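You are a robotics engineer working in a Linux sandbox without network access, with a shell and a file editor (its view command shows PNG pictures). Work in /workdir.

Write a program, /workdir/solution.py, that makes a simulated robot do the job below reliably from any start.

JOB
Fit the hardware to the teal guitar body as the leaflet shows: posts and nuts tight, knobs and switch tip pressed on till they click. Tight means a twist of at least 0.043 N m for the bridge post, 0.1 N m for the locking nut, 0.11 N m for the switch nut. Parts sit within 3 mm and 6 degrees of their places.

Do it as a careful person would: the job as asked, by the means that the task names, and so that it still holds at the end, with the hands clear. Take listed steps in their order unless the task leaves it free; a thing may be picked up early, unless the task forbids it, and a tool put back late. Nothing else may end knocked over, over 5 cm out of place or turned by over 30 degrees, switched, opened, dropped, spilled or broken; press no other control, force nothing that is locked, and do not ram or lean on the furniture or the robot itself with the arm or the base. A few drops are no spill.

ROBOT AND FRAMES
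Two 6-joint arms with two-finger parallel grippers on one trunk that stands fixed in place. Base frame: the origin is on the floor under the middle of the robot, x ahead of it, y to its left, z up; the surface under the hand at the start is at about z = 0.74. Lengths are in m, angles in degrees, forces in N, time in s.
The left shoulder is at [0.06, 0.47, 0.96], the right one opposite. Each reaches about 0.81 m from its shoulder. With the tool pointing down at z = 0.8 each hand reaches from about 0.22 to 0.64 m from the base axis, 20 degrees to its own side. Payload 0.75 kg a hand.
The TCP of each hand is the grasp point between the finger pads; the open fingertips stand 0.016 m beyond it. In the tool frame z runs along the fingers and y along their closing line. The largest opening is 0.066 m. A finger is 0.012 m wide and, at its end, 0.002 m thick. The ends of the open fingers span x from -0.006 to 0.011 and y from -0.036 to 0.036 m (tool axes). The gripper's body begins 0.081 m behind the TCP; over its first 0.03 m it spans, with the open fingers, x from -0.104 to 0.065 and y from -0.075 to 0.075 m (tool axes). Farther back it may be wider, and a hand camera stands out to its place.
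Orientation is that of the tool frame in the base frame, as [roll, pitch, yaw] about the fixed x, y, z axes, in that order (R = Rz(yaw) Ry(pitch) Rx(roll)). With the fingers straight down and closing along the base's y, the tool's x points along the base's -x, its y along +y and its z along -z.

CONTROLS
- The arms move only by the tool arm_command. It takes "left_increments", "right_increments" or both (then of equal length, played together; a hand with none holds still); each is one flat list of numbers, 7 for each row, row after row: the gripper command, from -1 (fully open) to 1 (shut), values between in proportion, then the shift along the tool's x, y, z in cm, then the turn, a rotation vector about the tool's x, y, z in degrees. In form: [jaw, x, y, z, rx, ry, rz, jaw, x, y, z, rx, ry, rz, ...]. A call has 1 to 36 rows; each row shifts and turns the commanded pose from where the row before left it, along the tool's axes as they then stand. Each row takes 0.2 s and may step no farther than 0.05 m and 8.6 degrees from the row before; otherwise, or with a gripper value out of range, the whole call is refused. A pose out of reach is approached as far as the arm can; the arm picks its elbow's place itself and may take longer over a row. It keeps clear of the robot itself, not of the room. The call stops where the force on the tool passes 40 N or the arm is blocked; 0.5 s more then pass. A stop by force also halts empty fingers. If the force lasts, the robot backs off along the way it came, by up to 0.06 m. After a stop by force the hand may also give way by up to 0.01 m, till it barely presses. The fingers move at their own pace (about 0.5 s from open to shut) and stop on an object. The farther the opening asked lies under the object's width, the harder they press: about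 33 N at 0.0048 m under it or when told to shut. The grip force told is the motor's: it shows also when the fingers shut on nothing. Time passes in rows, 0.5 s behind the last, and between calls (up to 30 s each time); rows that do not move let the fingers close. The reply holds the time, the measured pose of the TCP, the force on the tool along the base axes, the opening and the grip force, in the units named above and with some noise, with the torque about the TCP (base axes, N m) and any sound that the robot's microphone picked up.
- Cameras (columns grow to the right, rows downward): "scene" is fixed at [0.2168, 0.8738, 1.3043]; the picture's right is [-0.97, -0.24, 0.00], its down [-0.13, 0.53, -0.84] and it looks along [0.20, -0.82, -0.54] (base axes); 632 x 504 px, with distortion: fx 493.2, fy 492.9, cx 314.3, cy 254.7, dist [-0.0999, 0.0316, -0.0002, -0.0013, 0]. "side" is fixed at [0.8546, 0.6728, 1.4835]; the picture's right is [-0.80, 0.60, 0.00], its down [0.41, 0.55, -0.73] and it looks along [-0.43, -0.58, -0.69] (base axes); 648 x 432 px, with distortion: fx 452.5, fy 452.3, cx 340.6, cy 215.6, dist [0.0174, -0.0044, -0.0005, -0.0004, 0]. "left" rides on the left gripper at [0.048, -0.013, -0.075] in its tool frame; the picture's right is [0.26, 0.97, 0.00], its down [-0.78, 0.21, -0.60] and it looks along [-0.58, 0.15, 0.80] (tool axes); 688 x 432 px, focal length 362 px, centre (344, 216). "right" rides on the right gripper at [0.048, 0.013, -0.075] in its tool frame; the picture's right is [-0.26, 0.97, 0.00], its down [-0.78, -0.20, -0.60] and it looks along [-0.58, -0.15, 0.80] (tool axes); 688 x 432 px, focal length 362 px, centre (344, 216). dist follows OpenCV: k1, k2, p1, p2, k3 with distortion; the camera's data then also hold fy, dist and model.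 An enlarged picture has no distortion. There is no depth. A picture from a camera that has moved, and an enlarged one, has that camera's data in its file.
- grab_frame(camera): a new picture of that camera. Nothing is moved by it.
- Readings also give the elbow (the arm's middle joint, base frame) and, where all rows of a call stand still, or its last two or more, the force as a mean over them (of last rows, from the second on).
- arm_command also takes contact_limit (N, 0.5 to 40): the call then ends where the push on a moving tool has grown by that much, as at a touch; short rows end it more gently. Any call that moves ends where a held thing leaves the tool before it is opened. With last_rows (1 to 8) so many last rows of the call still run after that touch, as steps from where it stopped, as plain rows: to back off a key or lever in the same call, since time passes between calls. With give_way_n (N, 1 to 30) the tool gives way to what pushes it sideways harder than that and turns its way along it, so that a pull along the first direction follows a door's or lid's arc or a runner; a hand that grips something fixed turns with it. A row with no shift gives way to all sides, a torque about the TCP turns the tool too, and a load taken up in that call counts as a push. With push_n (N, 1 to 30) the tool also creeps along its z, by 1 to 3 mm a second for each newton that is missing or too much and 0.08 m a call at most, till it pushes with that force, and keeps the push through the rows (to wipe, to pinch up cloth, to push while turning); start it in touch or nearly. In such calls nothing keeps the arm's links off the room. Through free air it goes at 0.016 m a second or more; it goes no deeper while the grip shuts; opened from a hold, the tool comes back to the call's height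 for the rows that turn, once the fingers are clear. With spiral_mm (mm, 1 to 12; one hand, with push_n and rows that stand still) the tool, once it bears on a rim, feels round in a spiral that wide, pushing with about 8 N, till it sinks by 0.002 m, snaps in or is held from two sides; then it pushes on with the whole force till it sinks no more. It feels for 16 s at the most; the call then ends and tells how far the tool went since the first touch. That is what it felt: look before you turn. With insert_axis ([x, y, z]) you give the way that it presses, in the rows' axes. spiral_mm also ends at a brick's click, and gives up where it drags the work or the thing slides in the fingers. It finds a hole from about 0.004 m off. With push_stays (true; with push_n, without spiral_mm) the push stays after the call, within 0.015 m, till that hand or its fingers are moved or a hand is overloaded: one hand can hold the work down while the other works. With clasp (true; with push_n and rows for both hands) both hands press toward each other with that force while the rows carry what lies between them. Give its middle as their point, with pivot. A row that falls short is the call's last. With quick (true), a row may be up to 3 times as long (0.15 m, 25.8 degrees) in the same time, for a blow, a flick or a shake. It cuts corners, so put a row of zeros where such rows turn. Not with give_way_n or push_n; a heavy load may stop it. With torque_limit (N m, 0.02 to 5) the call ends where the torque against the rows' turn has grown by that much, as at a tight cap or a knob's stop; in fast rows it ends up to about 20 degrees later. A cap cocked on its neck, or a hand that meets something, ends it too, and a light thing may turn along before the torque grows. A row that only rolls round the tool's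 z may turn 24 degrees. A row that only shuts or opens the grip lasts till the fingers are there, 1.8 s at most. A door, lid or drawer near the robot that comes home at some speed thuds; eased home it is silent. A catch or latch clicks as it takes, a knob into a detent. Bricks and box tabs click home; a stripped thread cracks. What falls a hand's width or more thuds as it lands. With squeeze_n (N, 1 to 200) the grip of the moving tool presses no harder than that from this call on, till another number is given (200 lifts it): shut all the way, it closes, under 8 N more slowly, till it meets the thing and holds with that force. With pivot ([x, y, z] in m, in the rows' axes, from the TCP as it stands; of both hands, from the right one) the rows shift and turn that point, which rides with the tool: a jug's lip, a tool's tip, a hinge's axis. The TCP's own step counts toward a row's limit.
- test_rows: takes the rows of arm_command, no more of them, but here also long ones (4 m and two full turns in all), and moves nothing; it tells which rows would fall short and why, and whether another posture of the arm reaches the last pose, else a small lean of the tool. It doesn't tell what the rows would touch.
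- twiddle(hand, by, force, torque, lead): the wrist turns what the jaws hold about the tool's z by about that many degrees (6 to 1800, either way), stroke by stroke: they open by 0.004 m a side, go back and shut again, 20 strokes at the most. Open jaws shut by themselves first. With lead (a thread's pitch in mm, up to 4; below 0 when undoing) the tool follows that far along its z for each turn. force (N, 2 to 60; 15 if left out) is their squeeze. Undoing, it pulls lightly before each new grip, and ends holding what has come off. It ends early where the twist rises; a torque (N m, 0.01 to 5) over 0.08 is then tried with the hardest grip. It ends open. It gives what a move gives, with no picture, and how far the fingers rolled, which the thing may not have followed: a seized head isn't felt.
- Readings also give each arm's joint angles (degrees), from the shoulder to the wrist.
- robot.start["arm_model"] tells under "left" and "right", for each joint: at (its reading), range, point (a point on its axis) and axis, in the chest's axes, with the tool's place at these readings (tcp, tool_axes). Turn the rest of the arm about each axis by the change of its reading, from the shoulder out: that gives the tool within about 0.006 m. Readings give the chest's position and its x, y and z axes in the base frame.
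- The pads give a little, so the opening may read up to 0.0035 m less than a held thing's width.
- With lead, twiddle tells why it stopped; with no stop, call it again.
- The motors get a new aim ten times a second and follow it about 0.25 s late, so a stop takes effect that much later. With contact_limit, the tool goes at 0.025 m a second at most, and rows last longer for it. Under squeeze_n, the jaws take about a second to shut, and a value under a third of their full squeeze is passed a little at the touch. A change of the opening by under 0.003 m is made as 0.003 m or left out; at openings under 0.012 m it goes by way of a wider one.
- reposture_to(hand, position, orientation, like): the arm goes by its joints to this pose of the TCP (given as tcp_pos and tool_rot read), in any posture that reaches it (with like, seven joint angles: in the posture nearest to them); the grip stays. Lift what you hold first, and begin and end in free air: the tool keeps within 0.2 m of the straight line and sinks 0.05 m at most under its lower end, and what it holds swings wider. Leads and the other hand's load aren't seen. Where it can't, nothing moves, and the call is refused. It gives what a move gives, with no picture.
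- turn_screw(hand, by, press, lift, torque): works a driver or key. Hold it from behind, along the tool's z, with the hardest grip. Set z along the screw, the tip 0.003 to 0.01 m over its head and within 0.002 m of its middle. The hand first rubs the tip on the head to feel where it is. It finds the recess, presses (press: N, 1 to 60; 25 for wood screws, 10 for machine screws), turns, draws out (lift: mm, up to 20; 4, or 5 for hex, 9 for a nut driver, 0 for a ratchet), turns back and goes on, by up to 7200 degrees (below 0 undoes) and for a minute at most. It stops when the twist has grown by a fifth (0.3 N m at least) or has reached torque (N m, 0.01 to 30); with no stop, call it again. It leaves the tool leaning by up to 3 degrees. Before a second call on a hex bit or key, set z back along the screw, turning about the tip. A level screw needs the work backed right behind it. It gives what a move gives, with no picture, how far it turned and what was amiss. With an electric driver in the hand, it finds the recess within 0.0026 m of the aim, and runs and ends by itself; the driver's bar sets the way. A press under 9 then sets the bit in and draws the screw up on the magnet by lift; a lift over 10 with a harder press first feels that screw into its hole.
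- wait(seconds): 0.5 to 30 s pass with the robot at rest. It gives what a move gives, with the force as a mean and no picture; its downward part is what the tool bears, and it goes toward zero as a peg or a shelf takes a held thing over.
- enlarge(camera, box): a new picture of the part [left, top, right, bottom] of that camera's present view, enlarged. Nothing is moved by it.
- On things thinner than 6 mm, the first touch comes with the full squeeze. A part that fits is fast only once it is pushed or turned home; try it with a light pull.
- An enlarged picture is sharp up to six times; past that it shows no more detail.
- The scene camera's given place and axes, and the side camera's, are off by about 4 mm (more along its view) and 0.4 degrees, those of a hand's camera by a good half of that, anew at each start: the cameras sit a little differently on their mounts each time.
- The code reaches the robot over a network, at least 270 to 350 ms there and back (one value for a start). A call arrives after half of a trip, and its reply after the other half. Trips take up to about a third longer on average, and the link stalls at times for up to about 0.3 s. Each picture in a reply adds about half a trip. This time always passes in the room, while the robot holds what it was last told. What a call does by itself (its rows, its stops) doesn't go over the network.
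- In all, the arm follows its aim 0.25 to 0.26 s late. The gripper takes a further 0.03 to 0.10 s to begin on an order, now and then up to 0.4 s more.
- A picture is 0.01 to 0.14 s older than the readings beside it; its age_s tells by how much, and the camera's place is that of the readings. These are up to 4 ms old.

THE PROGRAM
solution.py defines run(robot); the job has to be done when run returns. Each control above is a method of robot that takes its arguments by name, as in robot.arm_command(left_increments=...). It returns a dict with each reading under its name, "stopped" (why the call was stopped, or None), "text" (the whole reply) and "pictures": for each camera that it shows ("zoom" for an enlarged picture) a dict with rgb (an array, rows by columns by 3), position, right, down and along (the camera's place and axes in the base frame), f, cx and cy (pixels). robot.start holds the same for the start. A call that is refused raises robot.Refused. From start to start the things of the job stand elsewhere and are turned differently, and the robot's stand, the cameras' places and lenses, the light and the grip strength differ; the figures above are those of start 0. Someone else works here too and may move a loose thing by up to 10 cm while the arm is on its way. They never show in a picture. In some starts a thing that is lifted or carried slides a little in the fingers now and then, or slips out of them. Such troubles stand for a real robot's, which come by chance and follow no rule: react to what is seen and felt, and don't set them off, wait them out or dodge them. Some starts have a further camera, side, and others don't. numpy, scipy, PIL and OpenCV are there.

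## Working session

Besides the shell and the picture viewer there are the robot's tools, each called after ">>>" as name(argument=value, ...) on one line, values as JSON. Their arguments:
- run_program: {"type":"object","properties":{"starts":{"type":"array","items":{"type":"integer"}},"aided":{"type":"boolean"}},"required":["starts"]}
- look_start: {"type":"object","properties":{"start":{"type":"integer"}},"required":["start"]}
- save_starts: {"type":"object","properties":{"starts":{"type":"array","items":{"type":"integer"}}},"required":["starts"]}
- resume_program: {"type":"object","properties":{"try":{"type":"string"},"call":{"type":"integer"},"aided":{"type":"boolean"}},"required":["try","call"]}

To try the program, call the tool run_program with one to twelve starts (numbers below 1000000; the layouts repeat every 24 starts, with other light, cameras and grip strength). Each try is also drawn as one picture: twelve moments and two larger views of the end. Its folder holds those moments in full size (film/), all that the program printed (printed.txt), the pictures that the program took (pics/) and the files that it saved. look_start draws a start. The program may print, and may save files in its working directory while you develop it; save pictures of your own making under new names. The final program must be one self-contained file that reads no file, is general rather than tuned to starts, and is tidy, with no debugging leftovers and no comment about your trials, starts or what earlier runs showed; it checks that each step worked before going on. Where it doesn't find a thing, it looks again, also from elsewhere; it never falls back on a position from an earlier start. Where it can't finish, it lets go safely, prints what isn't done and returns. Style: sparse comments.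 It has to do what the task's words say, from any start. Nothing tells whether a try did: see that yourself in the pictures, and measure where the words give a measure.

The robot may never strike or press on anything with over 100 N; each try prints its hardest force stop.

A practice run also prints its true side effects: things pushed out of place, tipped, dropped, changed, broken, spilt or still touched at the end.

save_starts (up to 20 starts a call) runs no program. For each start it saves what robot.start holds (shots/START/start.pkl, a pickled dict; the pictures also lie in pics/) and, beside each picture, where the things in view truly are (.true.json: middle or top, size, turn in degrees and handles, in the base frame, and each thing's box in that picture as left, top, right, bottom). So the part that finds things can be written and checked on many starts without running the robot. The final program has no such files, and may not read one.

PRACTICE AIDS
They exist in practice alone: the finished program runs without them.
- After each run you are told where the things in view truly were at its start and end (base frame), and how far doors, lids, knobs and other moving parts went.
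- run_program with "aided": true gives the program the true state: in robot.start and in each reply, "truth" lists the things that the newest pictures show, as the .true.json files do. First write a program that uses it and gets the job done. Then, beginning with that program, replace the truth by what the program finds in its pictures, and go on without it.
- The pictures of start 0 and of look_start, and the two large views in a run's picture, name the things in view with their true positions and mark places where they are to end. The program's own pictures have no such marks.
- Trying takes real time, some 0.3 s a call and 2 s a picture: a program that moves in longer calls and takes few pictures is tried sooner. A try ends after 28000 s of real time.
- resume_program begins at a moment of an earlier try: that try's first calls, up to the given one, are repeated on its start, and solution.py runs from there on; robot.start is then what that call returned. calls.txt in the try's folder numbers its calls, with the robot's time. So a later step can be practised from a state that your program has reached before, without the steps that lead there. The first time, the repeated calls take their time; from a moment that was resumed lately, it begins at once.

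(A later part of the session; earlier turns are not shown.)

```bash
cd /workdir; cat src/p6_motion.py src/p8_plan.py
```

```text
# ---------------------------------------------------------------- getting about

PARK = rad([5, -10, 95, 0, 85, 0])


def lifted(arm, q, height):
    return q - np.eye(6)[1] * height / norm((arm.tool(q).p - arm.shoulder)[:2])


def drawn_in(q):
    return np.r_[q[0], PARK[1:5], q[5]]


def travel(arm, goal, obstacles, opening=None):
    """Goes to joint angles by the lowest way that keeps a wide berth, setting the jaws meanwhile."""
    for other in arm.bot.arms:
        if other is not arm and abs(other.q - PARK).max() > 0.1 and goal is not PARK:
            travel(other, PARK, obstacles)
    gaps = lambda qs: obstacles.hand_gap(arm.tool(qs), max(arm.opening, opening or 0), arm.load())
    first, last = gaps(np.array([arm.q, goal]))
    ways = [[lifted(arm, q, np.clip(h - gap, 0, 0.25)) for q, gap in ((arm.q, first), (goal, last))] for h in (0.03, 0.05, 0.08, 0.12, 0.16)]
    ways += [[a, drawn_in(a), drawn_in(b), b] for a, b in ([arm.q, goal], ways[1], ways[3])]
    best, best_gap = ways[-1], -1
    for way in [[]] + ways:
        points = [arm.q, *way, goal]
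        qs = np.vstack([np.linspace(a, b, 2 + int(deg(abs(b - a).max()) / 2)) for a, b in zip(points, points[1:])])
        X = arm.tool(qs).p
        needed = np.minimum(0.025, np.minimum(first + 0.3 * norm(X - X[0], axis=1), last + 0.3 * norm(X - X[-1], axis=1)))
        gap = (gaps(qs) - needed + 2 * MM).min() - (arm.room(np.array(points)[1:]).min() < -8)
        if gap > best_gap:
            best, best_gap = way, gap
        if gap > 0:
            break
    arm.bias = 0 * arm.bias
    stops = [q for q, before in zip([*best, goal], [arm.q, *best]) if q is goal or abs(q - before).max() > 0.01]
    reply = arm.move([opening] * bool(opening) + [q for q in stops for _ in range(2)])
    require(not reply['stopped'] and abs(arm.q - goal).max() < rad(5), 'the arm was stopped on its way')


def line(arm, pose, gain=0.7, step=8 * MM, **options):
    here = arm.tool()
    swing = rotvec(pose.R @ here.R.T)
    t = np.linspace(0, 1, 3 + int(max(norm(pose.p - here.p) / step, deg(norm(swing)) / 6)))[1:, None]
    qs = arm.solve(Pose(here.p + (pose.p - here.p) * t, turn(swing * t) @ here.R))
    require(not arm.move(np.clip(qs, arm.LOW - rad(4), arm.HIGH + rad(2)), gain, **options)['stopped'], 'the arm was stopped')


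def in_view(arm, tools, X, margin):
    """Whether the hand camera shows the points X with a margin of so many pixels, from each of the tool's poses."""
    frame = Picture(np.zeros((432, 688, 3), np.uint8), 362, (344, 216), Pose())
    frame.fingers = arm.masks()
    cameras = (tools @ arm.eye()).inv
    room = cv2.distanceTransform(frame.free(), cv2.DIST_L2, 3)
    local = X @ flip(cameras.R) + cameras.p[:, None]
    u, v = np.moveaxis(np.clip(frame.project(local), 0, (687, 431)).astype(int), 2, 0)
    return room[v, u] * local[..., 2] / 362 > margin


def viewpoints(arm, targets, distances, obstacles, rng):
    """Joint angles from which the hand camera looks at one of the targets, drawn at random."""
    n = 2500
    R = hand_axes(rng.uniform(-180, 180, n), rng.uniform(-35, 45, n), rng.uniform(-25, 25, n))
    spot = arm.eye() @ (unit(rng.uniform((-0.2, -0.4, 1), (0.2, 0, 1), (n, 3))) * rng.uniform(*distances, (n, 1)))
    poses = Pose(targets[rng.integers(len(targets), size=n)] - apply(R, spot), R)
    qs = arm.solve(poses)
    qs = qs[(arm.room(qs) > 6) & (abs(qs[:, 3]) < rad(75)) & (qs[:, 4] > rad(25))][:500]
    return qs[obstacles.hand_gap(arm.tool(qs), arm.opening) > 0.02]


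def visit(arm, targets, half, views, distances, obstacles, most=99, stops=99):
    """Shows each target to the hand camera from several sides; at each stop yields those to be looked at."""
    targets = np.array(targets)
    qs = viewpoints(arm, targets, distances, obstacles, np.random.default_rng(arm.bot.calls))
    eye = (arm.tool(qs) @ arm.eye()).p[:, None]
    rays, far = unit(eye - targets), norm(eye - targets, axis=2)
    worth = in_view(arm, arm.tool(qs), targets, 0.7 * np.array(half)) & ~obstacles.hides(targets, eye)
    worth = worth * np.clip(5 * (rays[..., 2] - 0.6), 0, 1) * np.clip(8 - 5 * far / distances[1], 0, 1)
    count, plan = np.zeros(len(targets)), []
    while len(qs) and len(plan) < stops:
        gain = worth * (count < views) * (worth > 0.4)
        variety = np.min([np.minimum(deg(abs(qs - qs[i])[:, 3:].max(1)) / 90, 1) for i, _ in plan] + [np.ones(len(qs))], 0)
        i = (np.sort(gain)[:, -most:].sum(1) * (0.3 + variety)).argmax()
        chosen = [k for k in np.argsort(count - gain[i]) if gain[i, k]][:most]
        if not chosen:
            break
        plan.append((i, chosen))
        count[chosen] += 1
        worth[:, chosen] *= np.minimum(angle_between(rays[:, chosen], rays[i, chosen]) / 40, 1)
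    while plan:
        i, chosen = plan.pop(np.argmin([abs(qs[i] - arm.q).max() for i, _ in plan]))
        travel(arm, qs[i], obstacles)
        yield chosen


def close_ups(world, targets, half):
    """Enlarged pictures of each target from three sides, taken by the nearer arm."""
    pictures = [[] for _ in targets]
    for arm in world.bot.arms:
        own = [k for k, X in enumerate(targets) if world.bot.nearer(X) is arm]
        for chosen in visit(arm, [targets[k] for k in own], half, 3, (0.16, 0.24), world.obstacles()) if own else ():
            for k in chosen:
                pictures[own[k]].append(arm.look(targets[own[k]], half))
    return pictures


def sweep(arm):
    """Wide pictures of the bench on the arm's side, with the wrist turned many ways."""
    pictures = []
    for i, y in enumerate(np.arange(0.02, 0.7 if arm.side == 'right' else 0.6, 0.16)):
        for x in (0.29, 0.41, 0.53, 0.67)[::(-1) ** i]:
            target, n = np.array([x, -arm.sign * y, 0.75]), len(pictures)
            twist, roll = ((-45, 12), (0, -15), (45, 0), (20, 18), (-20, -10))[n % 5]
            R = hand_axes(bearing(target - arm.shoulder), np.arange(-20, 50, 5), roll) @ about(2, rad(twist))
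            poses = Pose(target - R @ (arm.eye() @ (unit([0, -0.3, 1]) * (0.26 + 0.04 * ((n + 1) % 3)))), R)
            qs = arm.solve(poses)
            for q in qs[(arm.room(qs) > 8) & (poses.p[:, 2] > 0.88)][:1]:
                arm.move([q], rest=2)
                pictures.append(arm.look())
    arm.move([PARK])
    return pictures


# ---------------------------------------------------------------- parts and grips

SPIN = 15
PITCH = MM
LEANS = np.arange(-180, 180, 7.5)


def pad_margin(X):
    """How far points in the tool's frame lie inside the outline of the finger pads."""
    depth = PAD[2] - X[..., 2]
    return np.minimum(depth, np.minimum(X[..., 0] + 1.8 * MM + 0.355 * depth, 8.3 * MM + 0.19 * depth - X[..., 0]))


class Kind:
    """A kind of part, with the ways to hold it across its width by a band of its height, both in mm."""

    def __init__(self, name, shape, width, band, squeeze, rests=(0,), turns=2, reversible=False, along=(0,), askew=((0, 0),)):
        self.name, self.shape, self.width, self.squeeze, self.rests, self.turns = name, shape, width * MM, squeeze, rests, turns
        self.round = isinstance(shape, Turned)
        self.spins = Pose(R=about(2, -rad(np.arange(0, 360, SPIN if self.round else 360 / turns))))
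        self.sides = [Pose()] + [Pose(UP * shape.height, about(1, np.pi))] * reversible
        leans, low, high = LEANS if self.round else LEANS[abs(LEANS) < 50], *np.array(band) * MM
        ways = itertools.product((0, 180) if turns == 1 else (0,), leans, along, askew, (0.5, 3.3, 6) if self.round else (3.3,),
                                 (-2, 0, 1.5, 3, 4.5, 6.5))
        yaw, lean, x, skew, roll, across, depth = np.array([np.hstack(way) for way in ways], float).T
        R = hand_axes(yaw + skew, lean, roll)
        hands = Pose(np.c_[x * MM, 0 * x, 0 * x + (low + high) / 2] - apply(R, np.c_[across * MM, 0 * x, PAD[2] - depth * MM]), R)
        patch = np.array([(u, 0, z) for z in np.linspace(low, high, 7) for u in ((0,) if self.round else np.arange(-8, 9, 2) * MM)])
        inside = pad_margin(hands.inv[:, None] @ (patch + np.c_[x * MM, 0 * x, 0 * x][:, None]))
        margin = inside.max(1) - abs(np.sin(rad(roll))) * self.width / 2
        cover = np.clip(inside / MM, 0, 1).mean(1) * min((high - low) / (6 * MM), 1.5)
        cost = np.clip(1 - margin / (4 * MM), 0, 1) + 0.4 * np.clip(1 - cover, 0, 1) + abs(across - 3.3) / 25
        cost += abs(x) / 60 + abs(skew) / 25 + abs(roll) / 12 + depth / 100
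        good = margin > 1.4 * MM
        self.hands, self.costs = hands[good], cost[good]


POSTS = Kind('bridge post', POST, 15.8, (8, 12), 30, (52, 90, 125))
SPACERS = Kind('spacer', SPACER, 14, (0, 8), 25, (0, 90), reversible=True)
NUTS = Kind('locking nut', NUT, 15.8, (0, 8.8), 30, (0, 90, 180))
KNOBS = Kind('knob', KNOB, 24.8, (0, 10.4), 30, (0, 90, 180))
TIPS = Kind('switch tip', TIP, 9.2, (0, 12.7), 30, (0, 90, 180))
WASHERS = Kind('switch washer', WASHER, 34, (0, 1.8), 12, reversible=True)
SWITCH_NUTS = Kind('switch nut', SWITCH_NUT, 18.8, (0, 6), 30, (0, 90), reversible=True)
TAILPIECES = Kind('tailpiece', TAILPIECE, 18, (0, 11), 30, along=(-24, -12, 0, 12, 24))
BRIDGES = Kind('bridge', BRIDGE, 13.7, (0, 9), 30, along=(-20, -10, 0, 10, 20))
PICKUPS = Kind('pickup', PICKUP, 38, (14, 25), 30, along=(-12, 0, 12))
RINGS = Kind('pickup ring', RING, 46, (0, 8), 15, along=(-24, -12, 0, 12, 24))
GUARDS = Kind('finger guard', GUARD, 43, (0, 3), 15, turns=1, along=(-12, 0, 12, 24))


class Part:
    def __init__(self, kind, pose=None):
        self.kind, self.pose, self.grip, self.last, self.fitted, self.moved = kind, pose, None, None, False, 0

    def middle(self, pose=None):
        return (pose or self.pose) @ (UP * self.kind.shape.height / 2)

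    def lose(self):
        self.last, self.pose = self.middle(), None


class Place:
    """Where a part goes; entry is the height above that at which it meets its guide, and marks are (shape, pose) to aim by."""

    def __init__(self, pose, entry=0., marks=(), finish=None, start=0., twist=0., cost=0.):
        self.pose, self.entry, self.marks, self.cost = pose, entry * MM, marks, cost
        self.finish, self.start, self.twist = finish, start * MM, twist


def squared(kind, pose):
    """The same pose of a round part, spun so that its y axis is level."""
    if not kind.round:
        return pose
    return Pose(pose.p, about(2, rad(bearing(pose.axis))) @ about(1, rad(angle_between(pose.axis, UP))))


def stances(kind, pose):
    """All poses in which a part looks the same, in the order of a clockwise turn."""
    found = [squared(kind, pose @ side) @ kind.spins for side in kind.sides]
    return Pose(np.vstack([f[:].p for f in found]), np.vstack([f.R for f in found]))


def fingertip_gap(obstacles, heights, tools, opening):
    return obstacles.gap(heights, tools, np.vstack(both_fingers(FINGERTIP, opening)))


def rate(arm, obstacles, kind, pose, hands):
    """For each stance of a part and each way to hold it, the joint angles and a cost that is endless where it can't be done."""
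    tools = stances(kind, pose)[:, None] @ hands
    q, lean, slant = arm.solve(tools), angle_between(tools.axis, -UP), deg(np.arcsin(np.clip(abs(tools.R[..., 2, 1]), 0, 1)))
    room, cost = arm.room(q), np.full(lean.shape, np.inf)
    able = (room > 3) & (q[..., 2] > rad(32)) & (lean < 54) & (slant < 32) & (abs(q[..., 3]) < rad(100))
    for i in np.array_split(np.argwhere(able), 1 + able.sum() // 500) if able.any() else ():
        i, opening = tuple(i.T), kind.width + 5 * MM
        tips = np.minimum(*[fingertip_gap(obstacles, obstacles.close, tools[i], gap) for gap in (kind.width, opening)])
        if not (tips > 0.7 * MM).any():
            continue
        i, tips = tuple(k[tips > 0.7 * MM] for k in i), tips[tips > 0.7 * MM]
        hand = obstacles.gap(obstacles.wide, tools[i], np.vstack([HAND, *both_fingers(FINGER[8:], opening)]))
        snug = fingertip_gap(obstacles, obstacles.near, tools[i], opening + 2 * MM) < 0.5 * MM
        cost[i] = np.where(hand > 3 * MM, 0.4 * snug + 0.5 * np.clip(1 - tips / (2 * MM), 0, 1) + 0.5 * np.clip(1 - hand / 0.012, 0, 1), np.inf)
    strain = np.clip(1 - room / 12, 0, 1) + np.clip(1 - (deg(q[..., 2]) - 32) / 25, 0, 1) + np.clip(1 - deg(q[..., 4]) / 35, 0, 1)
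    return cost + 0.5 * strain + 0.4 * (lean / 50) ** 2 + slant / 60 + 0.03 * q[..., 5] ** 2, q


def arcs(cost, q):
    """How many degrees a held round part can be turned clockwise from each stance."""
    cost, q = cost.reshape(-1, 360 // SPIN, cost.shape[-1]), q.reshape(-1, 360 // SPIN, *q.shape[1:])
    link = np.isfinite(cost + np.roll(cost, -1, 1)) & (abs(q - np.roll(q, -1, 1)).max(-1) < rad(35))
    return SPIN * np.cumprod([np.roll(link, -k, 1) for k in range(20)], 0).sum(0).reshape(-1, cost.shape[-1])


def rate_place(arm, obstacles, kind, place, hands):
    """Like rate, with the cost of what has to be done at the place."""
    cost, q = rate(arm, obstacles, kind, place.pose + UP * place.start * (place.finish == 'screw'), hands)
    lean = angle_between((stances(kind, place.pose)[:, None] @ hands).axis, -UP)
    if place.finish == 'screw':
        arc = arcs(cost, q)
        cost = np.where(arc >= 75, 0.3 * cost + 100 / np.maximum(arc, 1), np.inf)
    return cost + (lean / (33 if place.finish else 60)) ** 2 * (place.entry > 0) + place.cost, q


def free_spots(world, obstacles, shape, pose, spare):
    """Points of the bench and the body with flat room for a shape in this attitude."""
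    chart = Chart(0, 4 * MM)
    outline = np.round(footprint(shape, Pose(R=pose.R) + pose.p * (1, 1, 0))[:, ::-1] / chart.cell).astype(np.int32) + 25
    room = cv2.dilate(cv2.fillConvexPoly(np.zeros((51, 51), np.uint8), outline, 1), disc(spare / chart.cell))
    high, low = cv2.dilate(obstacles.near[::4, ::4], room), cv2.erode(world.floor[::4, ::4], room)
    cells = np.argwhere((high - low < MM) & (low > world.table - MM))
    return np.c_[chart.point(cells)[:, :2], low[tuple(cells.T)]]


def stagings(world, obstacles, part, X, tilts, rng):
    """Places where a part can be set down to be taken anew: within easy reach near X, and between the arms."""
    kind, places = part.kind, []
    for tilt in tilts:
        yaws = np.arange(0, 360 / kind.turns, 22.5) if not kind.round else np.arange(0, 360, 45) if tilt else (0, 0)
        for yaw in yaws:
            pose = lying(kind.shape, tilt, yaw) if kind.round else Pose(R=about(2, rad(yaw)))
            spots = free_spots(world, obstacles, kind.shape, pose, (0.024 if tilt else 0.016) if kind.round else 0.008)
            far = np.array([norm((spots - arm.shoulder)[:, :2], axis=1) for arm in world.bot.arms])
            luck = 0.03 * norm(spots[:, :2] - rng.uniform((0.3, -0.3), (0.6, 0.3)), axis=1) / 0.1
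            for badness in (abs(far.min(0) - 0.43) + 0.5 * norm(spots - X, axis=1), far.max(0)) if len(spots) else ():
                places.append(Place(pose + spots[(badness + luck).argmin()], cost=0.3 * bool(tilt)))
    return places


def plan(world, part, seat, holder, rng, daring=0.):
    """The next move on the cheapest way to the seat: an arm, the part's stance, the hand's pose on it, and a place."""
    kind, obstacles, arms = part.kind, world.obstacles(part), world.bot.arms
    hands, costs, here = kind.hands, kind.costs + daring * rng.random(len(kind.costs)), holder.tool() @ part.grip if holder else part.pose
    if holder:
        hands, costs = Pose(np.vstack([part.grip.inv.p, hands.p]), np.vstack([part.grip.inv.R[None], hands.R])), np.r_[9, costs]
        first = np.where(np.outer([arm is holder for arm in arms], np.arange(len(costs)) == 0), 0, np.inf)
    else:
        takes = np.array([rate(arm, obstacles, kind, here, hands)[0] for arm in arms])
        first = takes.min(1) + costs
    if np.isinf(first).all():
        return None
    sockets = [Place(pose + UP * 2 * MM, 8, [(SOCKET, pose)]) for pose in (world.mat @ Pose(np.array(at) * MM) for at in SOCKETS)
               if kind is POSTS and all(p is part or p.pose is None or norm((p.middle() - pose.p)[:2]) > 0.02 for p in world.parts)]
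    places, puts = [], []
    for hops, tilts in enumerate((None, [t for t in kind.rests if t < 60], [t for t in kind.rests if t == 90])):
        more = stagings(world, obstacles, part, here.p, tilts, rng) + sockets * (hops == 1) if hops else [seat]
        places += more
        puts += [[rate_place(arm, obstacles, kind, place, hands)[0].min(0) for arm in arms] for place in more]
        values = np.r_[0, np.full(len(places) - 1, np.inf)]
        for _ in range(3):
            onward = (np.array(puts) + values[:, None, None]).min(0)
            values[1:] = 1 + (np.array(puts)[1:] + costs + onward).min((1, 2), initial=np.inf)
        totals = np.array(puts) + values[:, None, None] + first
        if totals.min() < 2.2 + 2.3 * hops:
            break
    if np.isinf(totals.min()):
        return None
    k, a, g = np.unravel_index(totals.argmin(), totals.shape)
    return arms[a], None if holder else stances(kind, here)[takes[a, :, g].argmin()], hands[g], places[k], totals.min()
```

```bash
cd /workdir; cat src/p9_skills.py src/pA_job.py
```

```text
# ---------------------------------------------------------------- handling

def descent(tool):
    """Straight down, but along the fingers' faces."""
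    return unit(tool.R[:, 1] * tool.R[2, 1] - UP)


def clearance(kind, pose, tool):
    """How far the hand has to back off to have its fingertips above a part."""
    lowest = min((tool @ corners)[:, 2].min() for corners in both_fingers(blade(0), kind.width))
    return max((pose @ kind.shape.corners)[:, 2].max() - lowest, 0) + 2 * MM


def roomy_opening(obstacles, kind, tool):
    """The widest opening that the fingers have room for, with a margin."""
    for gap in (7 * MM, 5.5 * MM, 4 * MM):
        if fingertip_gap(obstacles, obstacles.near, tool[None], kind.width + 2 * gap)[0] > 0.5 * MM:
            return min(kind.width + 2 * gap, WIDE)
    return kind.width + 5.5 * MM


def home(arm, point, goal, way, gate, tolerance):
    """Brings a point of the tool along way to goal, having it on line by the time that it is gate short of it."""
    for step in range(16):
        miss = goal - arm.tool() @ point
        left, aside = miss @ way, miss - way * (miss @ way)
        lined_up = norm(aside) < tolerance * max(1, step / 5) or left < gate - 2.5 * MM
        if left < 0.7 * MM and lined_up:
            return
        ahead = min(left, left / 2 + 2 * MM, 7 * MM) if lined_up else min(left - gate, (left - gate) / 2 + 1.5 * MM, 7 * MM)
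        require(not arm.nudge(point, aside + way * ahead, way)['stopped'], 'the hand was stopped')
        require(arm.strain() @ way < 4 * MM, 'something is in the way')
    raise Trouble('the hand did not get there')


def set_yaw(arm, pose, tolerance):
    line(arm, pose)
    for _ in range(3):
        if abs(rotvec(pose.R @ arm.tool().R.T)[2]) > rad(tolerance):
            line(arm, pose)


def spot(arm, part, reach=0.008):
    """Looks for a part where it should lie; gives its pose and the match."""
    shape, middle = part.kind.shape, part.middle()
    picture = arm.look(middle, shape.radius + 0.012)
    pose = slide(picture, shape, part.pose, reach, max(0.45 * MM, shape.radius / 70))[1]
    return fit([picture], shape, pose, level_freedom(4 * MM, 0.3 * MM, 6), (1, 0.7, 0.5, 0.3, 0.2), pivot=part.middle(pose))[:2]


def holding(arm, kind):
    return -5 * MM < arm.opening - kind.width < 3 * MM


def centred(kind, grip):
    """A part's pose in the tool's frame once the fingers have squared it up between them."""
    middle = grip @ (UP * kind.shape.height / 2)
    if kind.turns > 1:
        facing = unit(np.array([0, 1, 0]) - grip.axis * grip.axis[1]) if kind.round else grip.R[:, 1] * np.sign(grip.R[1, 1])
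        grip = grip.turned(turn(np.cross(facing, (0, 1, 0))), middle) + (0, -middle[1], 0)
    return grip


def check_load(arm):
    """Measures how the part sits between the fingers."""
    part = arm.held
    kind, shape = part.kind, part.kind.shape
    require(holding(arm, kind), 'the %s is not in the hand' % kind.name)
    picture = arm.look(part.middle(arm.tool() @ part.grip), shape.radius + 0.008, at_load=True)
    (x, y, z), pivot, loose = picture.tool.R.T, picture.tool @ (PAD - UP * 3 * MM), 1 if kind.turns > 1 else 5
    ways = freedom(('shift', x, 2 * MM), ('shift', y, 0.3 * MM * loose), ('shift', z, 1.5 * MM),
                   ('turn', x, 0.8 * loose), ('turn', y, 4), ('turn', z, 0.4 * loose))
    expected, found = picture.tool @ centred(kind, part.grip), []
    for swings in ((0,), (0, -12, 12, -25, 25, -45, 45)):
        for swing in swings:
            pose = expected.turned(turn(y * rad(swing)), pivot)
            if len(swings) > 1:
                moved = slide(picture, shape, pose, 0.008)[1].p - pose.p
                ray = unit(pose.p - picture.pose.p)
                pose = pose + (moved - y * (moved @ y) - ray * (moved @ ray))
            pose, match, _ = fit([picture], shape, pose, ways, (1, 0.7, 0.5, 0.3, 0.2), pivot=pivot)
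            found.append((match - abs(swing) / 400 - 0.03 * (len(swings) > 1), pose))
        if found[0][0] > 0.55:
            break
    match, pose = max(found, key=lambda f: f[0])
    part.grip = picture.tool.inv @ (pose if match > 0.35 else expected)
    return match


def pick(world, arm, part, stance, hand):
    kind, part.pose = part.kind, stance
    goal = stance @ hand
    way, gate = descent(goal), clearance(kind, stance, goal)
    travel(arm, arm.solve(goal + way * -(gate + 0.02)), world.obstacles(), roomy_opening(world.obstacles(part), kind, goal))
    pose, match = spot(arm, part)
    if match < 0.42 or norm(part.middle(pose) - part.middle()) > 5 * MM:
        part.lose()
        raise Trouble('the %s is not where it was' % kind.name)
    part.pose, goal = pose, pose @ hand
    set_yaw(arm, goal + way * -(gate + 6 * MM), 3)
    home(arm, PAD, goal @ PAD, way, gate, 1.2 * MM)
    arm.grip(0., squeeze_n=kind.squeeze)
    arm.held, part.grip = part, centred(kind, arm.tool().inv @ pose)
    part.lose()
    require(holding(arm, kind), 'the fingers missed the %s' % kind.name)
    line(arm, arm.tool() + UP * 0.03, 0)
    check_load(arm)


def let_go(arm, obstacles):
    part, tool = arm.held, arm.tool()
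    arm.grip(roomy_opening(obstacles, part.kind, tool))
    arm.held, part.pose = None, tool @ part.grip


def back_off(arm, part):
    tool = arm.tool()
    line(arm, tool + descent(tool) * -(clearance(part.kind, part.pose, tool) + 0.018), 0, 4 * MM)


def aim_by(world, arm, place, goal):
    """Goes to where the place's marks show past the load; gives by how much they stand off where they were thought to be."""
    obstacles = world.obstacles()
    X = np.vstack([(pose @ shape.edges(UP, 2 * MM)[0])[::2] for shape, pose in place.marks] or [place.pose.p])
    steps = np.arange(-60, 61, 10) * MM
    shifts = np.array(list(itertools.product(steps, steps, place.entry + np.array([12, 22, 35, 55]) * MM)))
    shifts = shifts[arm.room(arm.solve(goal + shifts)) > 2]
    poses = Pose(goal.p + shifts, np.tile(goal.R, (len(shifts), 1, 1)))
    shown = in_view(arm, poses, X, 2 * MM).mean(1) * bool(place.marks)
    cramped = np.clip(0.008 - obstacles.hand_gap(poses, arm.opening, arm.load()), 0, 1)
    require(len(shifts), 'the place is out of reach')
    travel(arm, arm.solve(poses[(norm(shifts, axis=1) + 20 * cramped - 0.15 * np.minimum(shown, 0.9)).argmin()]), obstacles)
    offsets = []
    for shape, pose in place.marks:
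        points = pose @ shape.edges(UP, MM)[0]
        picture = arm.look(points.mean(0), norm(points - points.mean(0), axis=1).max() + 0.008)
        found, match, shown = fit([picture], shape, slide(picture, shape, pose, 4 * MM)[1], level_freedom(3 * MM, 0.2 * MM))
        if match > 0.45 and shown > 0.4:
            offsets.append((found.p - pose.p) * (1, 1, 0))
    return np.mean(offsets, 0) if offsets else np.zeros(3)


def sink(arm, point, goal, push):
    """Lowers a point of the tool toward goal till the arm bears down by push; returns how far above goal it stays."""
    for step in range(20):
        miss = goal - arm.tool() @ point
        bearing_down = -arm.strain()[2]
        if miss[2] > -0.4 * MM or bearing_down > push:
            break
        down = min(-miss[2] + 0.3 * MM, 2.5 * MM if step < 2 or bearing_down > MM else 5 * MM)
        reply = arm.nudge(point, miss * (1, 1, 0) * (bearing_down < MM) - UP * down, -UP, 0)
        require(not reply['stopped'], 'the hand was stopped')
    return (arm.tool() @ point - goal)[2]


def put(world, arm, place, rng):
    """Sets the held part on its place, or on its guide as far as it slides; the fingers stay shut."""
    part, kind = arm.held, arm.held.kind
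    cost = rate_place(arm, world.obstacles(), kind, place, part.grip.inv[None])[0][:, 0]
    require(np.isfinite(cost.min()), 'the %s cannot be set down as it is held' % kind.name)
    stance = stances(kind, place.pose)[cost.argmin()]
    for attempt in range(5):
        offset = aim_by(world, arm, place, stance @ part.grip.inv)
        check_load(arm)
        goal = (stance + offset + heading(rng.uniform(0, 360)) * min(attempt, 3) * 0.3 * MM) @ part.grip.inv
        point = goal.inv @ (place.pose.p + (goal @ part.grip).p - stance.p)
        set_yaw(arm, goal + UP * (place.entry + 9 * MM), 3 if kind.round or not place.entry else 0.6)
        home(arm, point, goal @ point + UP * (place.entry + 1.5 * MM), -UP, 0, 0.55 * MM if place.entry else 2 * MM)
        if not place.entry:
            sink(arm, point, goal @ point - UP * MM, MM)
            return offset
        left = sink(arm, point, goal @ point + UP * (place.start - 1.5 * MM * bool(place.finish)), 3 * MM)
        if left < 2.5 * MM + 1.5 * MM * (place.finish == 'press'):
            return offset
        arm.relax()
        line(arm, goal + UP * (place.entry + 0.012), 0, 4 * MM)
    raise Trouble('the %s does not go onto its place' % kind.name)


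def press(arm):
    """Pushes the held part down till it clicks; returns whether it did."""
    clicked = False
    while not clicked and -arm.strain()[2] < 0.022 and arm.force[2] < 32:
        reply = arm.play([arm.inverse(arm.forward(arm.aim) + UP * -2.5 * MM)] * 2)
        clicked = 'heard' in reply['text']
        if reply['stopped']:
            break
    arm.relax()
    return clicked


def revolve(arm, tool, axis, angles, rise=0., **options):
    """Swings the hand through the pose tool turned clockwise by each angle round the upright through the point axis."""
    return arm.move(arm.solve(tool.turned(about(2, -rad(angles)), axis) + np.outer(rise - PITCH * angles / 360, UP)), **options)


def best_stroke(world, part, seat, arms, hands, costs):
    """The arm, the hand's pose relative to the part's place and the angle for the longest sound stroke."""
    obstacles, found = world.obstacles(part), []
    for arm in arms:
        cost, q = rate(arm, obstacles, part.kind, seat.pose, hands)
        cost, arc = cost[:360 // SPIN], arcs(cost, q)[:360 // SPIN]
        lean = angle_between(hands.axis, -UP)
        badness = np.where(arc > 0, 250 / np.maximum(arc, 1) + costs + 0.3 * cost + (lean / 40) ** 2, np.inf)
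        spin, g = np.unravel_index(badness.argmin(), badness.shape)
        found.append((badness[spin, g], arm, (squared(part.kind, seat.pose) @ part.kind.spins[spin] @ hands[g]) + -seat.pose.p, arc[spin, g]))
    badness, *stroke = min(found, key=lambda f: f[0])
    require(np.isfinite(badness), 'the %s cannot be turned' % part.kind.name)
    return stroke


def height_of(arm, part, axis):
    """How high a part stands on its thread above the point axis."""
    shape = part.kind.shape
    picture, found = arm.look(part.middle(), shape.radius + 0.008), []
    for rise in np.arange(-1, 8, 1.) * MM:
        pose, match, _ = fit([picture], shape, Pose(axis + UP * rise), level_freedom(0.3 * MM, MM), (0.5, 0.3, 0.2))
        found.append((match - norm((pose.p - axis)[:2]) / 0.01, pose))
    match, pose = max(found, key=lambda f: f[0])
    return pose.p[2] - axis[2], match


def start_thread(world, arm, seat, axis):
    """Turns the held part under a push; returns whether the thread then holds it against a pull."""
    part = arm.held
    qs = arm.solve(arm.tool().turned(about(2, -rad(np.arange(5, 300, 5))), axis))
    gaps = fingertip_gap(world.obstacles(), world.obstacles().close, arm.tool(qs), part.kind.width)
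    arc = 5 * np.cumprod((arm.room(qs) > 1) & (gaps > -MM)).sum()
    require(not revolve(arm, arm.tool(), axis, np.arange(0, arc + 1, 7.5), -2.5 * MM)['stopped'], 'the hand was stopped')
    before = arm.tool().p[2]
    arm.move([arm.solve(arm.tool() + UP * 3.5 * MM)] * 2)
    caught = arm.tool().p[2] - before < 1.8 * MM
    arm.relax()
    return caught


# ---------------------------------------------------------------- the job

def seats(world):
    """Each kind with its place on the body, in the order of the leaflet."""
    def at(place, z=0., yaw=0.):
        return world.body @ Pose((np.array(place) + (0, 0, z)) * MM, about(2, rad(yaw)))

    def fitted(kind):
        return [part.pose for part in world.parts if part.kind is kind and part.fitted]

    for place in BUSHINGS:
        yield POSTS, Place(at(place, -5), 8, [(BUSHING, at(place))], 'screw', 6.5, 0.043)
    for place in STUDS:
        yield SPACERS, Place(at(place), 25, [(STUD, at(place))])
    yield TAILPIECES, Place(at(np.mean(STUDS, 0), 8), 17, [(Above(STUD, 9), at(place)) for place in STUDS])
    for place in STUDS:
        yield NUTS, Place(at(place, 19), 6, [(Above(STUD, 20), at(place))], 'screw', 5, 0.1)
    yield BRIDGES, Place(at(np.mean(BUSHINGS, 0), 7), 10, [(Above(POST, 10), at(place, -5)) for place in BUSHINGS])
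    for place in CAVITIES:
        yield PICKUPS, Place(at(place, -11), 11, [(CAVITY, at(place))])
    for pose in fitted(PICKUPS):
        yield RINGS, Place(pose + UP * 11 * MM, 15, [(PICKUP, pose)])
    yield GUARDS, Place(at(np.mean(GUARD_PINS, 0), 8, -90), 7.2, [(GUARD_PIN, at(place)) for place in GUARD_PINS])
    for place in SWITCHES:
        yield WASHERS, Place(at(place), 7, [(SWITCH, at(place))])
        yield SWITCH_NUTS, Place(at(place, 1.8), 5, [(Above(SWITCH, 3), at(place))], 'screw', 2.7, 0.11)
    for place in POTS:
        yield KNOBS, Place(at(place, 3), 10, [(POT, at(place))], 'press', 3)
    for place in SWITCHES:
        yield TIPS, Place(at(place, 13), 8, [(Above(SWITCH, 9), at(place))], 'press', 3)


def sits(part, pose):
    """Whether a part lies in this pose."""
    poses = stances(part.kind, pose)
    turns = deg(norm(rotvec(poses.R @ part.pose.R.T), axis=1))
    tilts = angle_between(poses.axis, part.pose.axis) if part.kind.round else turns
    return ((tilts < 4) & (norm(poses.p - part.pose.p, axis=1) < 2 * MM)).any()


def set_down(world, arm, place, rng):
    """Puts the held part on a place, presses it home or starts it on its thread, lets go and looks at it."""
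    part = arm.held
    pose = place.pose + put(world, arm, place, rng)
    if place.finish == 'screw' and not start_thread(world, arm, place, pose.p):
        line(arm, arm.tool() + UP * 0.015, 0, 4 * MM)
        raise Trouble('the thread of the %s did not catch' % part.kind.name)
    part.fitted = place.finish == 'press' and press(arm)
    let_go(arm, world.obstacles())
    if place.finish == 'screw':
        part.pose = pose + UP * (part.pose.p[2] - pose.p[2])
        return screw(world, arm, part, Place(pose, twist=place.twist))
    back_off(arm, part)
    poses = stances(part.kind, pose)
    part.pose = poses[norm(rotvec(poses.R @ part.pose.R.T), axis=1).argmin()]
    found, match = spot(arm, part, 0.005)
    part.pose = found
    if match < 0.42:
        part.fitted = False
        part.lose()


def fit_part(world, kind, seat, rng):
    """Brings a part of this kind to its seat, by as many moves as it takes."""
    failures = 0
    while failures < 8:
        try:
            holder = next((arm for arm in world.bot.arms if arm.held), None)
            parts = [holder.held] if holder else [part for part in world.parts if part.kind is kind and not part.fitted]
            parts.sort(key=lambda part: (part.moved == 0, part.pose is None))
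            move = None
            for part in parts:
                if part.pose is None and not holder:
                    search(world, part)
                if not holder and not seat.finish and sits(part, seat.pose):
                    part.fitted = True
                    return
                move = plan(world, part, seat, holder, rng, 0.15 * failures)
                if move:
                    break
            require(move, 'no way to take the %s to its place' % kind.name)
            arm, stance, hand, place, _ = move
            part.moved += 1
            if not holder:
                pick(world, arm, part, stance, hand)
            set_down(world, arm, place, rng)
            if part.fitted:
                return
            require(part.moved < 12, 'the %s does not get to its place' % kind.name)
        except Trouble as trouble:
            failures += 1
            print('%s; trying again' % trouble)
            recover(world)
    raise Trouble('the %s is not fitted' % kind.name)


def recover(world):
    """Takes stock of the hands and lifts them clear."""
    for arm in world.bot.arms:
        if abs(arm.q - PARK).max() > 0.1:
            arm.relax()
            if arm.held and not holding(arm, arm.held.kind):
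                arm.held.last, arm.held = arm.tool() @ PAD, None
            if not arm.held:
                arm.grip(min(arm.opening + 8 * MM, WIDE))
            arm.move(arm.solve(arm.tool() + np.outer(np.arange(1, 9), UP * 4 * MM)).clip(arm.LOW, arm.HIGH))
```

```bash
cd /workdir; cat src/p2_vision.py
```

```text
# ---------------------------------------------------------------- edge models

class Turned:
    """A solid of revolution, from its outline of (radius, height) in mm, walked with the inside on the left."""

    def __init__(self, outline, faint=()):
        self.outline = np.array(outline, float) * MM
        self.faint, self.cache = faint, {}
        self.radius, self.height = self.outline.max(0)
        self.solid = np.zeros((600, 250), np.uint8)
        cv2.fillPoly(self.solid, [np.round(self.outline * 1e4 + [10, 100]).astype(np.int32)], 1)
        self.solid[:, :11] = self.solid[:, 11:12]
        self.solid = cv2.erode(self.solid, np.ones((3, 3), np.uint8))
        r, z = resample(self.outline, 0.7 * MM)[0].T
        self.cloud = np.vstack([circle(0, 0, z, r, 8 + int(9000 * r)) for r, z in zip(r, z)])
        self.corners = np.vstack([circle(0, 0, z, r, 12) for r, z in cv2.convexHull(np.float32(self.outline))[:, 0] if r > 0])

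    def edges(self, eye, step):
        """Points and tangents of the creases and silhouettes that show from eye."""
        eye = eye - UP * self.height / 2
        key = tilt, far, step = 4 * round(deg(np.arctan2(np.hypot(*eye[:2]), eye[2])) / 4), round(np.log2(norm(eye))), step
        if key not in self.cache:
            self.cache[key] = self.trace(about(1, rad(tilt)) @ UP * 2. ** far + UP * self.height / 2, step)
        return self.cache[key] @ about(2, -np.arctan2(eye[1], eye[0]))

    def trace(self, eye, step):
        points, tangents = [], []
        for i, ((r, z), (r1, z1)) in enumerate(zip(self.outline, np.roll(self.outline, -1, 0))):
            if r > 0 and i not in self.faint:
                a = np.linspace(0, 2 * np.pi, max(8, int(2 * np.pi * r / step)), endpoint=False)
                points.append(np.c_[r * np.cos(a), r * np.sin(a), np.full(len(a), z)])
                tangents.append(np.c_[-np.sin(a), np.cos(a), 0 * a])
            if z1 - z > 0.9 * MM and r > 0:
                c = (r + (r1 - r) / (z1 - z) * (eye[2] - z)) / max(norm(eye[:2]), 1e-6)
                n = max(1, int(np.hypot(r1 - r, z1 - z) / step))
                for side in (-1, 1) if abs(c) < 1 else ():
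                    out = heading(bearing(eye) + side * deg(np.arccos(c)))
                    foot, along = out * r + UP * z, out * (r1 - r) + UP * (z1 - z)
                    points.append(foot + along * (np.arange(n)[:, None] + 0.5) / n)
                    tangents.append(np.tile(unit(along), (n, 1)))
        edges = np.array([np.vstack(points), np.vstack(tangents)])
        return edges[:, ~self.hides(edges[0], eye)]

    def hides(self, points, eye):
        march = np.r_[0.2, 0.4, 0.7, np.arange(1, 36, 0.7)] * MM
        X = points[:, None] + unit(eye - points)[:, None] * march[:, None]
        r = np.clip(np.hypot(X[..., 0], X[..., 1]) * 1e4 + 10.5, 0, 249).astype(int)
        return self.solid[np.clip(X[..., 2] * 1e4 + 100.5, 0, 599).astype(int), r].any(1)


class Drawn:
    """Closed curves that show from above, in mm; walls are counter-clockwise curves that show where they face the eye."""

    def __init__(self, *curves, walls=()):
        self.curves, self.walls, self.cache = curves, walls, {}

    def edges(self, eye, step):
        if step not in self.cache:
            found = [(*resample(np.array(c) * MM, step), i >= len(self.curves)) for i, c in enumerate([*self.curves, *self.walls])]
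            self.cache[step] = [np.concatenate(a) for a in zip(*[(p, t, np.full(len(p), wall)) for p, t, wall in found])]
        points, tangents, wall = self.cache[step]
        seen = ~wall | (np.sum(np.cross(tangents, UP) * unit(eye - points), 1) > 0.1)
        return points[seen], tangents[seen]


class Flat(Drawn):
    """A flat part: its outline at the top, further tiers of its body, and other curves that show on it."""

    def __init__(self, outline, *marks, tiers=(), walls=()):
        super().__init__(outline, *tiers, *marks, walls=walls)
        tops = [np.array(c) * MM for c in (outline, *tiers)]
        self.radius, self.height = norm(tops[0][:, :2], axis=1).max(), tops[-1][0, 2]
        self.cloud = np.vstack([filled(c) for c in tops])
        rim = resample(tops[0], 6 * MM)[0]
        self.corners = np.vstack([rim, rim * (1, 1, 0), *tops[1:]])


class Group:
    """Shapes at their places, in mm."""

    def __init__(self, *members):
        self.members = [(shape, np.array(at, float) * MM) for shape, at in members]

    def edges(self, eye, step):
        found = []
        for shape, at in self.members:
            points, tangents = shape.edges(eye - at, step)
            edges = np.c_[points + at, tangents]
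            for other, there in self.members:
                if isinstance(other, Turned) and there is not at and norm((there - at)[:2]) < 10 * MM:
                    edges = edges[~other.hides(edges[:, :3] - there, eye - there)]
            found.append(edges)
        return np.split(np.vstack(found), 2, 1)


class Above:
    """What shows of a shape above a height in mm."""

    def __init__(self, shape, z):
        self.shape, self.z = shape, z * MM

    def edges(self, eye, step):
        edges = np.array(self.shape.edges(eye, step))
        return edges[:, edges[0, :, 2] > self.z]


def resample(curve, step):
    """Evenly spaced points and tangents of a closed curve."""
    closed = np.vstack([curve, curve[:1]])
    run = np.r_[0, np.cumsum(norm(np.diff(closed, axis=0), axis=1))]
    n = max(6, int(run[-1] / step))
    s = (np.arange(n) + 0.5) * run[-1] / n
    i = np.searchsorted(run, s) - 1
    along = unit(closed[i + 1] - closed[i])
    return closed[i] + along * (s - run[i])[:, None], along


def filled(curve, step=0.7 * MM):
    """Points that cover the inside of a level curve."""
    low = curve.min(0)
    cells = np.round((curve - low)[:, 1::-1] / step).astype(np.int32)
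    inside = np.argwhere(cv2.fillPoly(np.zeros(cells.max(0)[::-1] + 1, np.uint8), [cells], 1))
    return low + np.c_[inside, 0 * inside[:, 0]] * step


def level(points, z):
    return np.c_[np.array(points, float)[:, :2], np.full(len(points), z)]


def circle(x, y, z, r, n=32):
    a = np.linspace(0, 2 * np.pi, n, endpoint=False)
    return np.c_[x + r * np.cos(a), y + r * np.sin(a), 0 * a + z]


def oblong(x, y, z, length, width, corner):
    a = rad(np.arange(4)[:, None] * 90 + np.linspace(0, 90, 9)).ravel()
    sx, sy = np.repeat([1, -1, -1, 1], 9), np.repeat([1, 1, -1, -1], 9)
    points = np.c_[x + sx * (length / 2 - corner) + corner * np.cos(a), y + sy * (width / 2 - corner) + corner * np.sin(a), 0 * a + z]
    return points[norm(points - np.roll(points, 1, 0), axis=1) > 1e-6]


# ---------------------------------------------------------------- fitting

def edge_strength(tensor, nx, ny):
    across = tensor[..., 0] * nx * nx + 2 * tensor[..., 1] * nx * ny + tensor[..., 2] * ny * ny
    along = tensor[..., 0] + tensor[..., 2] - across
    return np.maximum(np.sqrt(np.maximum(across, 0)) - 1.5 * np.sqrt(np.maximum(along, 0)), 0)


def saturate(strength):
    return strength ** 2 / (strength ** 2 + 5.)


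def outline_in(picture, shape, pose, step):
    """The model's edge points in the room and in the picture, with their normals there."""
    points, tangents = shape.edges(pose.inv @ picture.pose.p, step)
    X = pose @ points
    uv = picture.project(X)
    t = unit(picture.project(X + tangents @ pose.R.T * 1e-4) - uv)
    return X, uv, np.c_[t[:, 1], -t[:, 0]]


def probe(picture, shape, pose, slack, step, within=1.):
    """Seeks the nearest picture edge across each model edge; gives its distance and how well it matches."""
    small = picture.shrunk(slack / 1.6 / picture.grain(pose.p))
    X, uv, n = outline_in(small, shape, pose, step)
    seen = small.sees(X) & (norm(X - picture.pose.p, axis=1) < within)
    X, uv, n = X[seen], uv[seen], n[seen]
    if len(X) < 6:
        return None
    grain = (X - small.pose.p) @ small.pose.axis / small.f
    spread = max(slack / np.median(grain), 0.7)
    offsets = np.linspace(-3, 3, 19) * spread
    taps = (uv[:, None] + n[:, None] * offsets[:, None]).astype(np.float32)
    s = edge_strength(cv2.remap(small.tensor, taps, None, cv2.INTER_LINEAR), n[:, :1], n[:, 1:])
    a, b, c = s[:, :-2], s[:, 1:-1], s[:, 2:]
    d = offsets[1:-1] + spread / 3 * np.clip(0.5 * (a - c) / np.minimum(a - 2 * b + c, -1e-6), -0.5, 0.5)
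    match = saturate(b) * ((b >= a) & (b >= c)) * np.exp(-0.5 * (d / spread) ** 2)
    i = np.arange(len(X)), match.argmax(1)
    across = n @ small.pose.R[:, :2].T
    rays = X - small.pose.p
    slope = across - small.pose.axis * (np.sum(across * rays, 1) / (rays @ small.pose.axis))[:, None]
    return X, slope, d[i] * grain, match[i], seen.mean()


def freedom(*ways):
    """Rows of (shift, turn) that a fit may use, each scaled to one standard deviation."""
    return np.array([np.r_[way * size, 0, 0, 0] if kind == 'shift' else np.r_[0, 0, 0, way * rad(size)]
                     for kind, way, size in ((k, np.array(w, float), s) for k, w, s in ways)])


def level_freedom(shift=0.01, height=0., yaw=0.):
    return freedom(('shift', (1, 0, 0), shift), ('shift', (0, 1, 0), shift), ('shift', UP, height), ('turn', UP, yaw))


def fit(pictures, shape, pose, ways, slacks=(0.8, 0.5, 0.3, 0.2, 0.15), step=0.6 * MM, pivot=None):
    """Refines a pose against the pictures; gives it with the share of its edges that match and that show."""
    start, x = pose, np.zeros(len(ways))
    pivot = start.p if pivot is None else pivot
    for slack in [*slacks, slacks[-1]]:
        found = [f for f in (probe(p, shape, pose, slack * MM, step) for p in pictures) if f]
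        if not found:
            return start, 0., 0.
        X, slope, d, match = (np.concatenate([f[k] for f in found]) for k in range(4))
        A = np.c_[slope, np.cross(X - pivot - (x @ ways)[:3], slope)] @ ways.T
        dx = np.zeros(len(ways))
        for _ in range(3):
            w = match / (1 + ((d - A @ dx) / (0.6 * slack * MM)) ** 2) / (2 * slack * MM) ** 2
            dx = np.linalg.solve(A.T * w @ A + np.eye(len(ways)), A.T @ (w * d) - x)
        x += dx
        move = x @ ways
        pose = start.turned(turn(move[3:]), pivot) + move[:3]
    return pose, float(match.mean()), float(np.mean([f[4] for f in found]))


def responses(small):
    """For twelve directions, how much more of an edge each pixel shows than its surroundings."""
    if 'responses' not in small.levels:
        maps = np.float32([saturate(edge_strength(small.tensor, np.cos(a), np.sin(a))) for a in np.arange(12) * np.pi / 12])
        maps = np.where(small.free() > 0, maps - cv2.blur(maps.mean(0), (7, 7)), np.float32(0.12))
        small.levels['responses'] = np.pad(maps, ((0, 0), (100, 100), (100, 100)), constant_values=0.05)
    return small.levels['responses']


def scores(small, uv, normals, r):
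    """The summed response under these edge pixels, for each shift of up to r pixels."""
    windows = np.lib.stride_tricks.sliding_window_view(responses(small), (2 * r + 1,) * 2, (1, 2))
    u, v = np.clip(np.round(uv).astype(int) + 100 - r, 0, np.array(windows.shape[2:0:-1]) - 1).T
    return windows[np.round(np.arctan2(normals[:, 1], normals[:, 0]) * 12 / np.pi).astype(int) % 12, v, u].sum(0)


def slide(picture, shape, pose, reach, grain=0.45 * MM, step=1. * MM):
    """Slides the model's picture about by up to reach; gives the best score and the pose on the same level."""
    small = picture.shrunk(grain / picture.grain(pose.p))
    X, uv, n = outline_in(small, shape, pose, step)
    r = int(min(reach / small.grain(pose.p), 48)) + 1
    _, best, _, at = cv2.minMaxLoc(scores(small, uv, n, r))
    middle = X.mean(0)
    moved = small.on_level(small.project(middle) + at - r, middle[2])
    return best / len(X), pose + (moved - middle)
```

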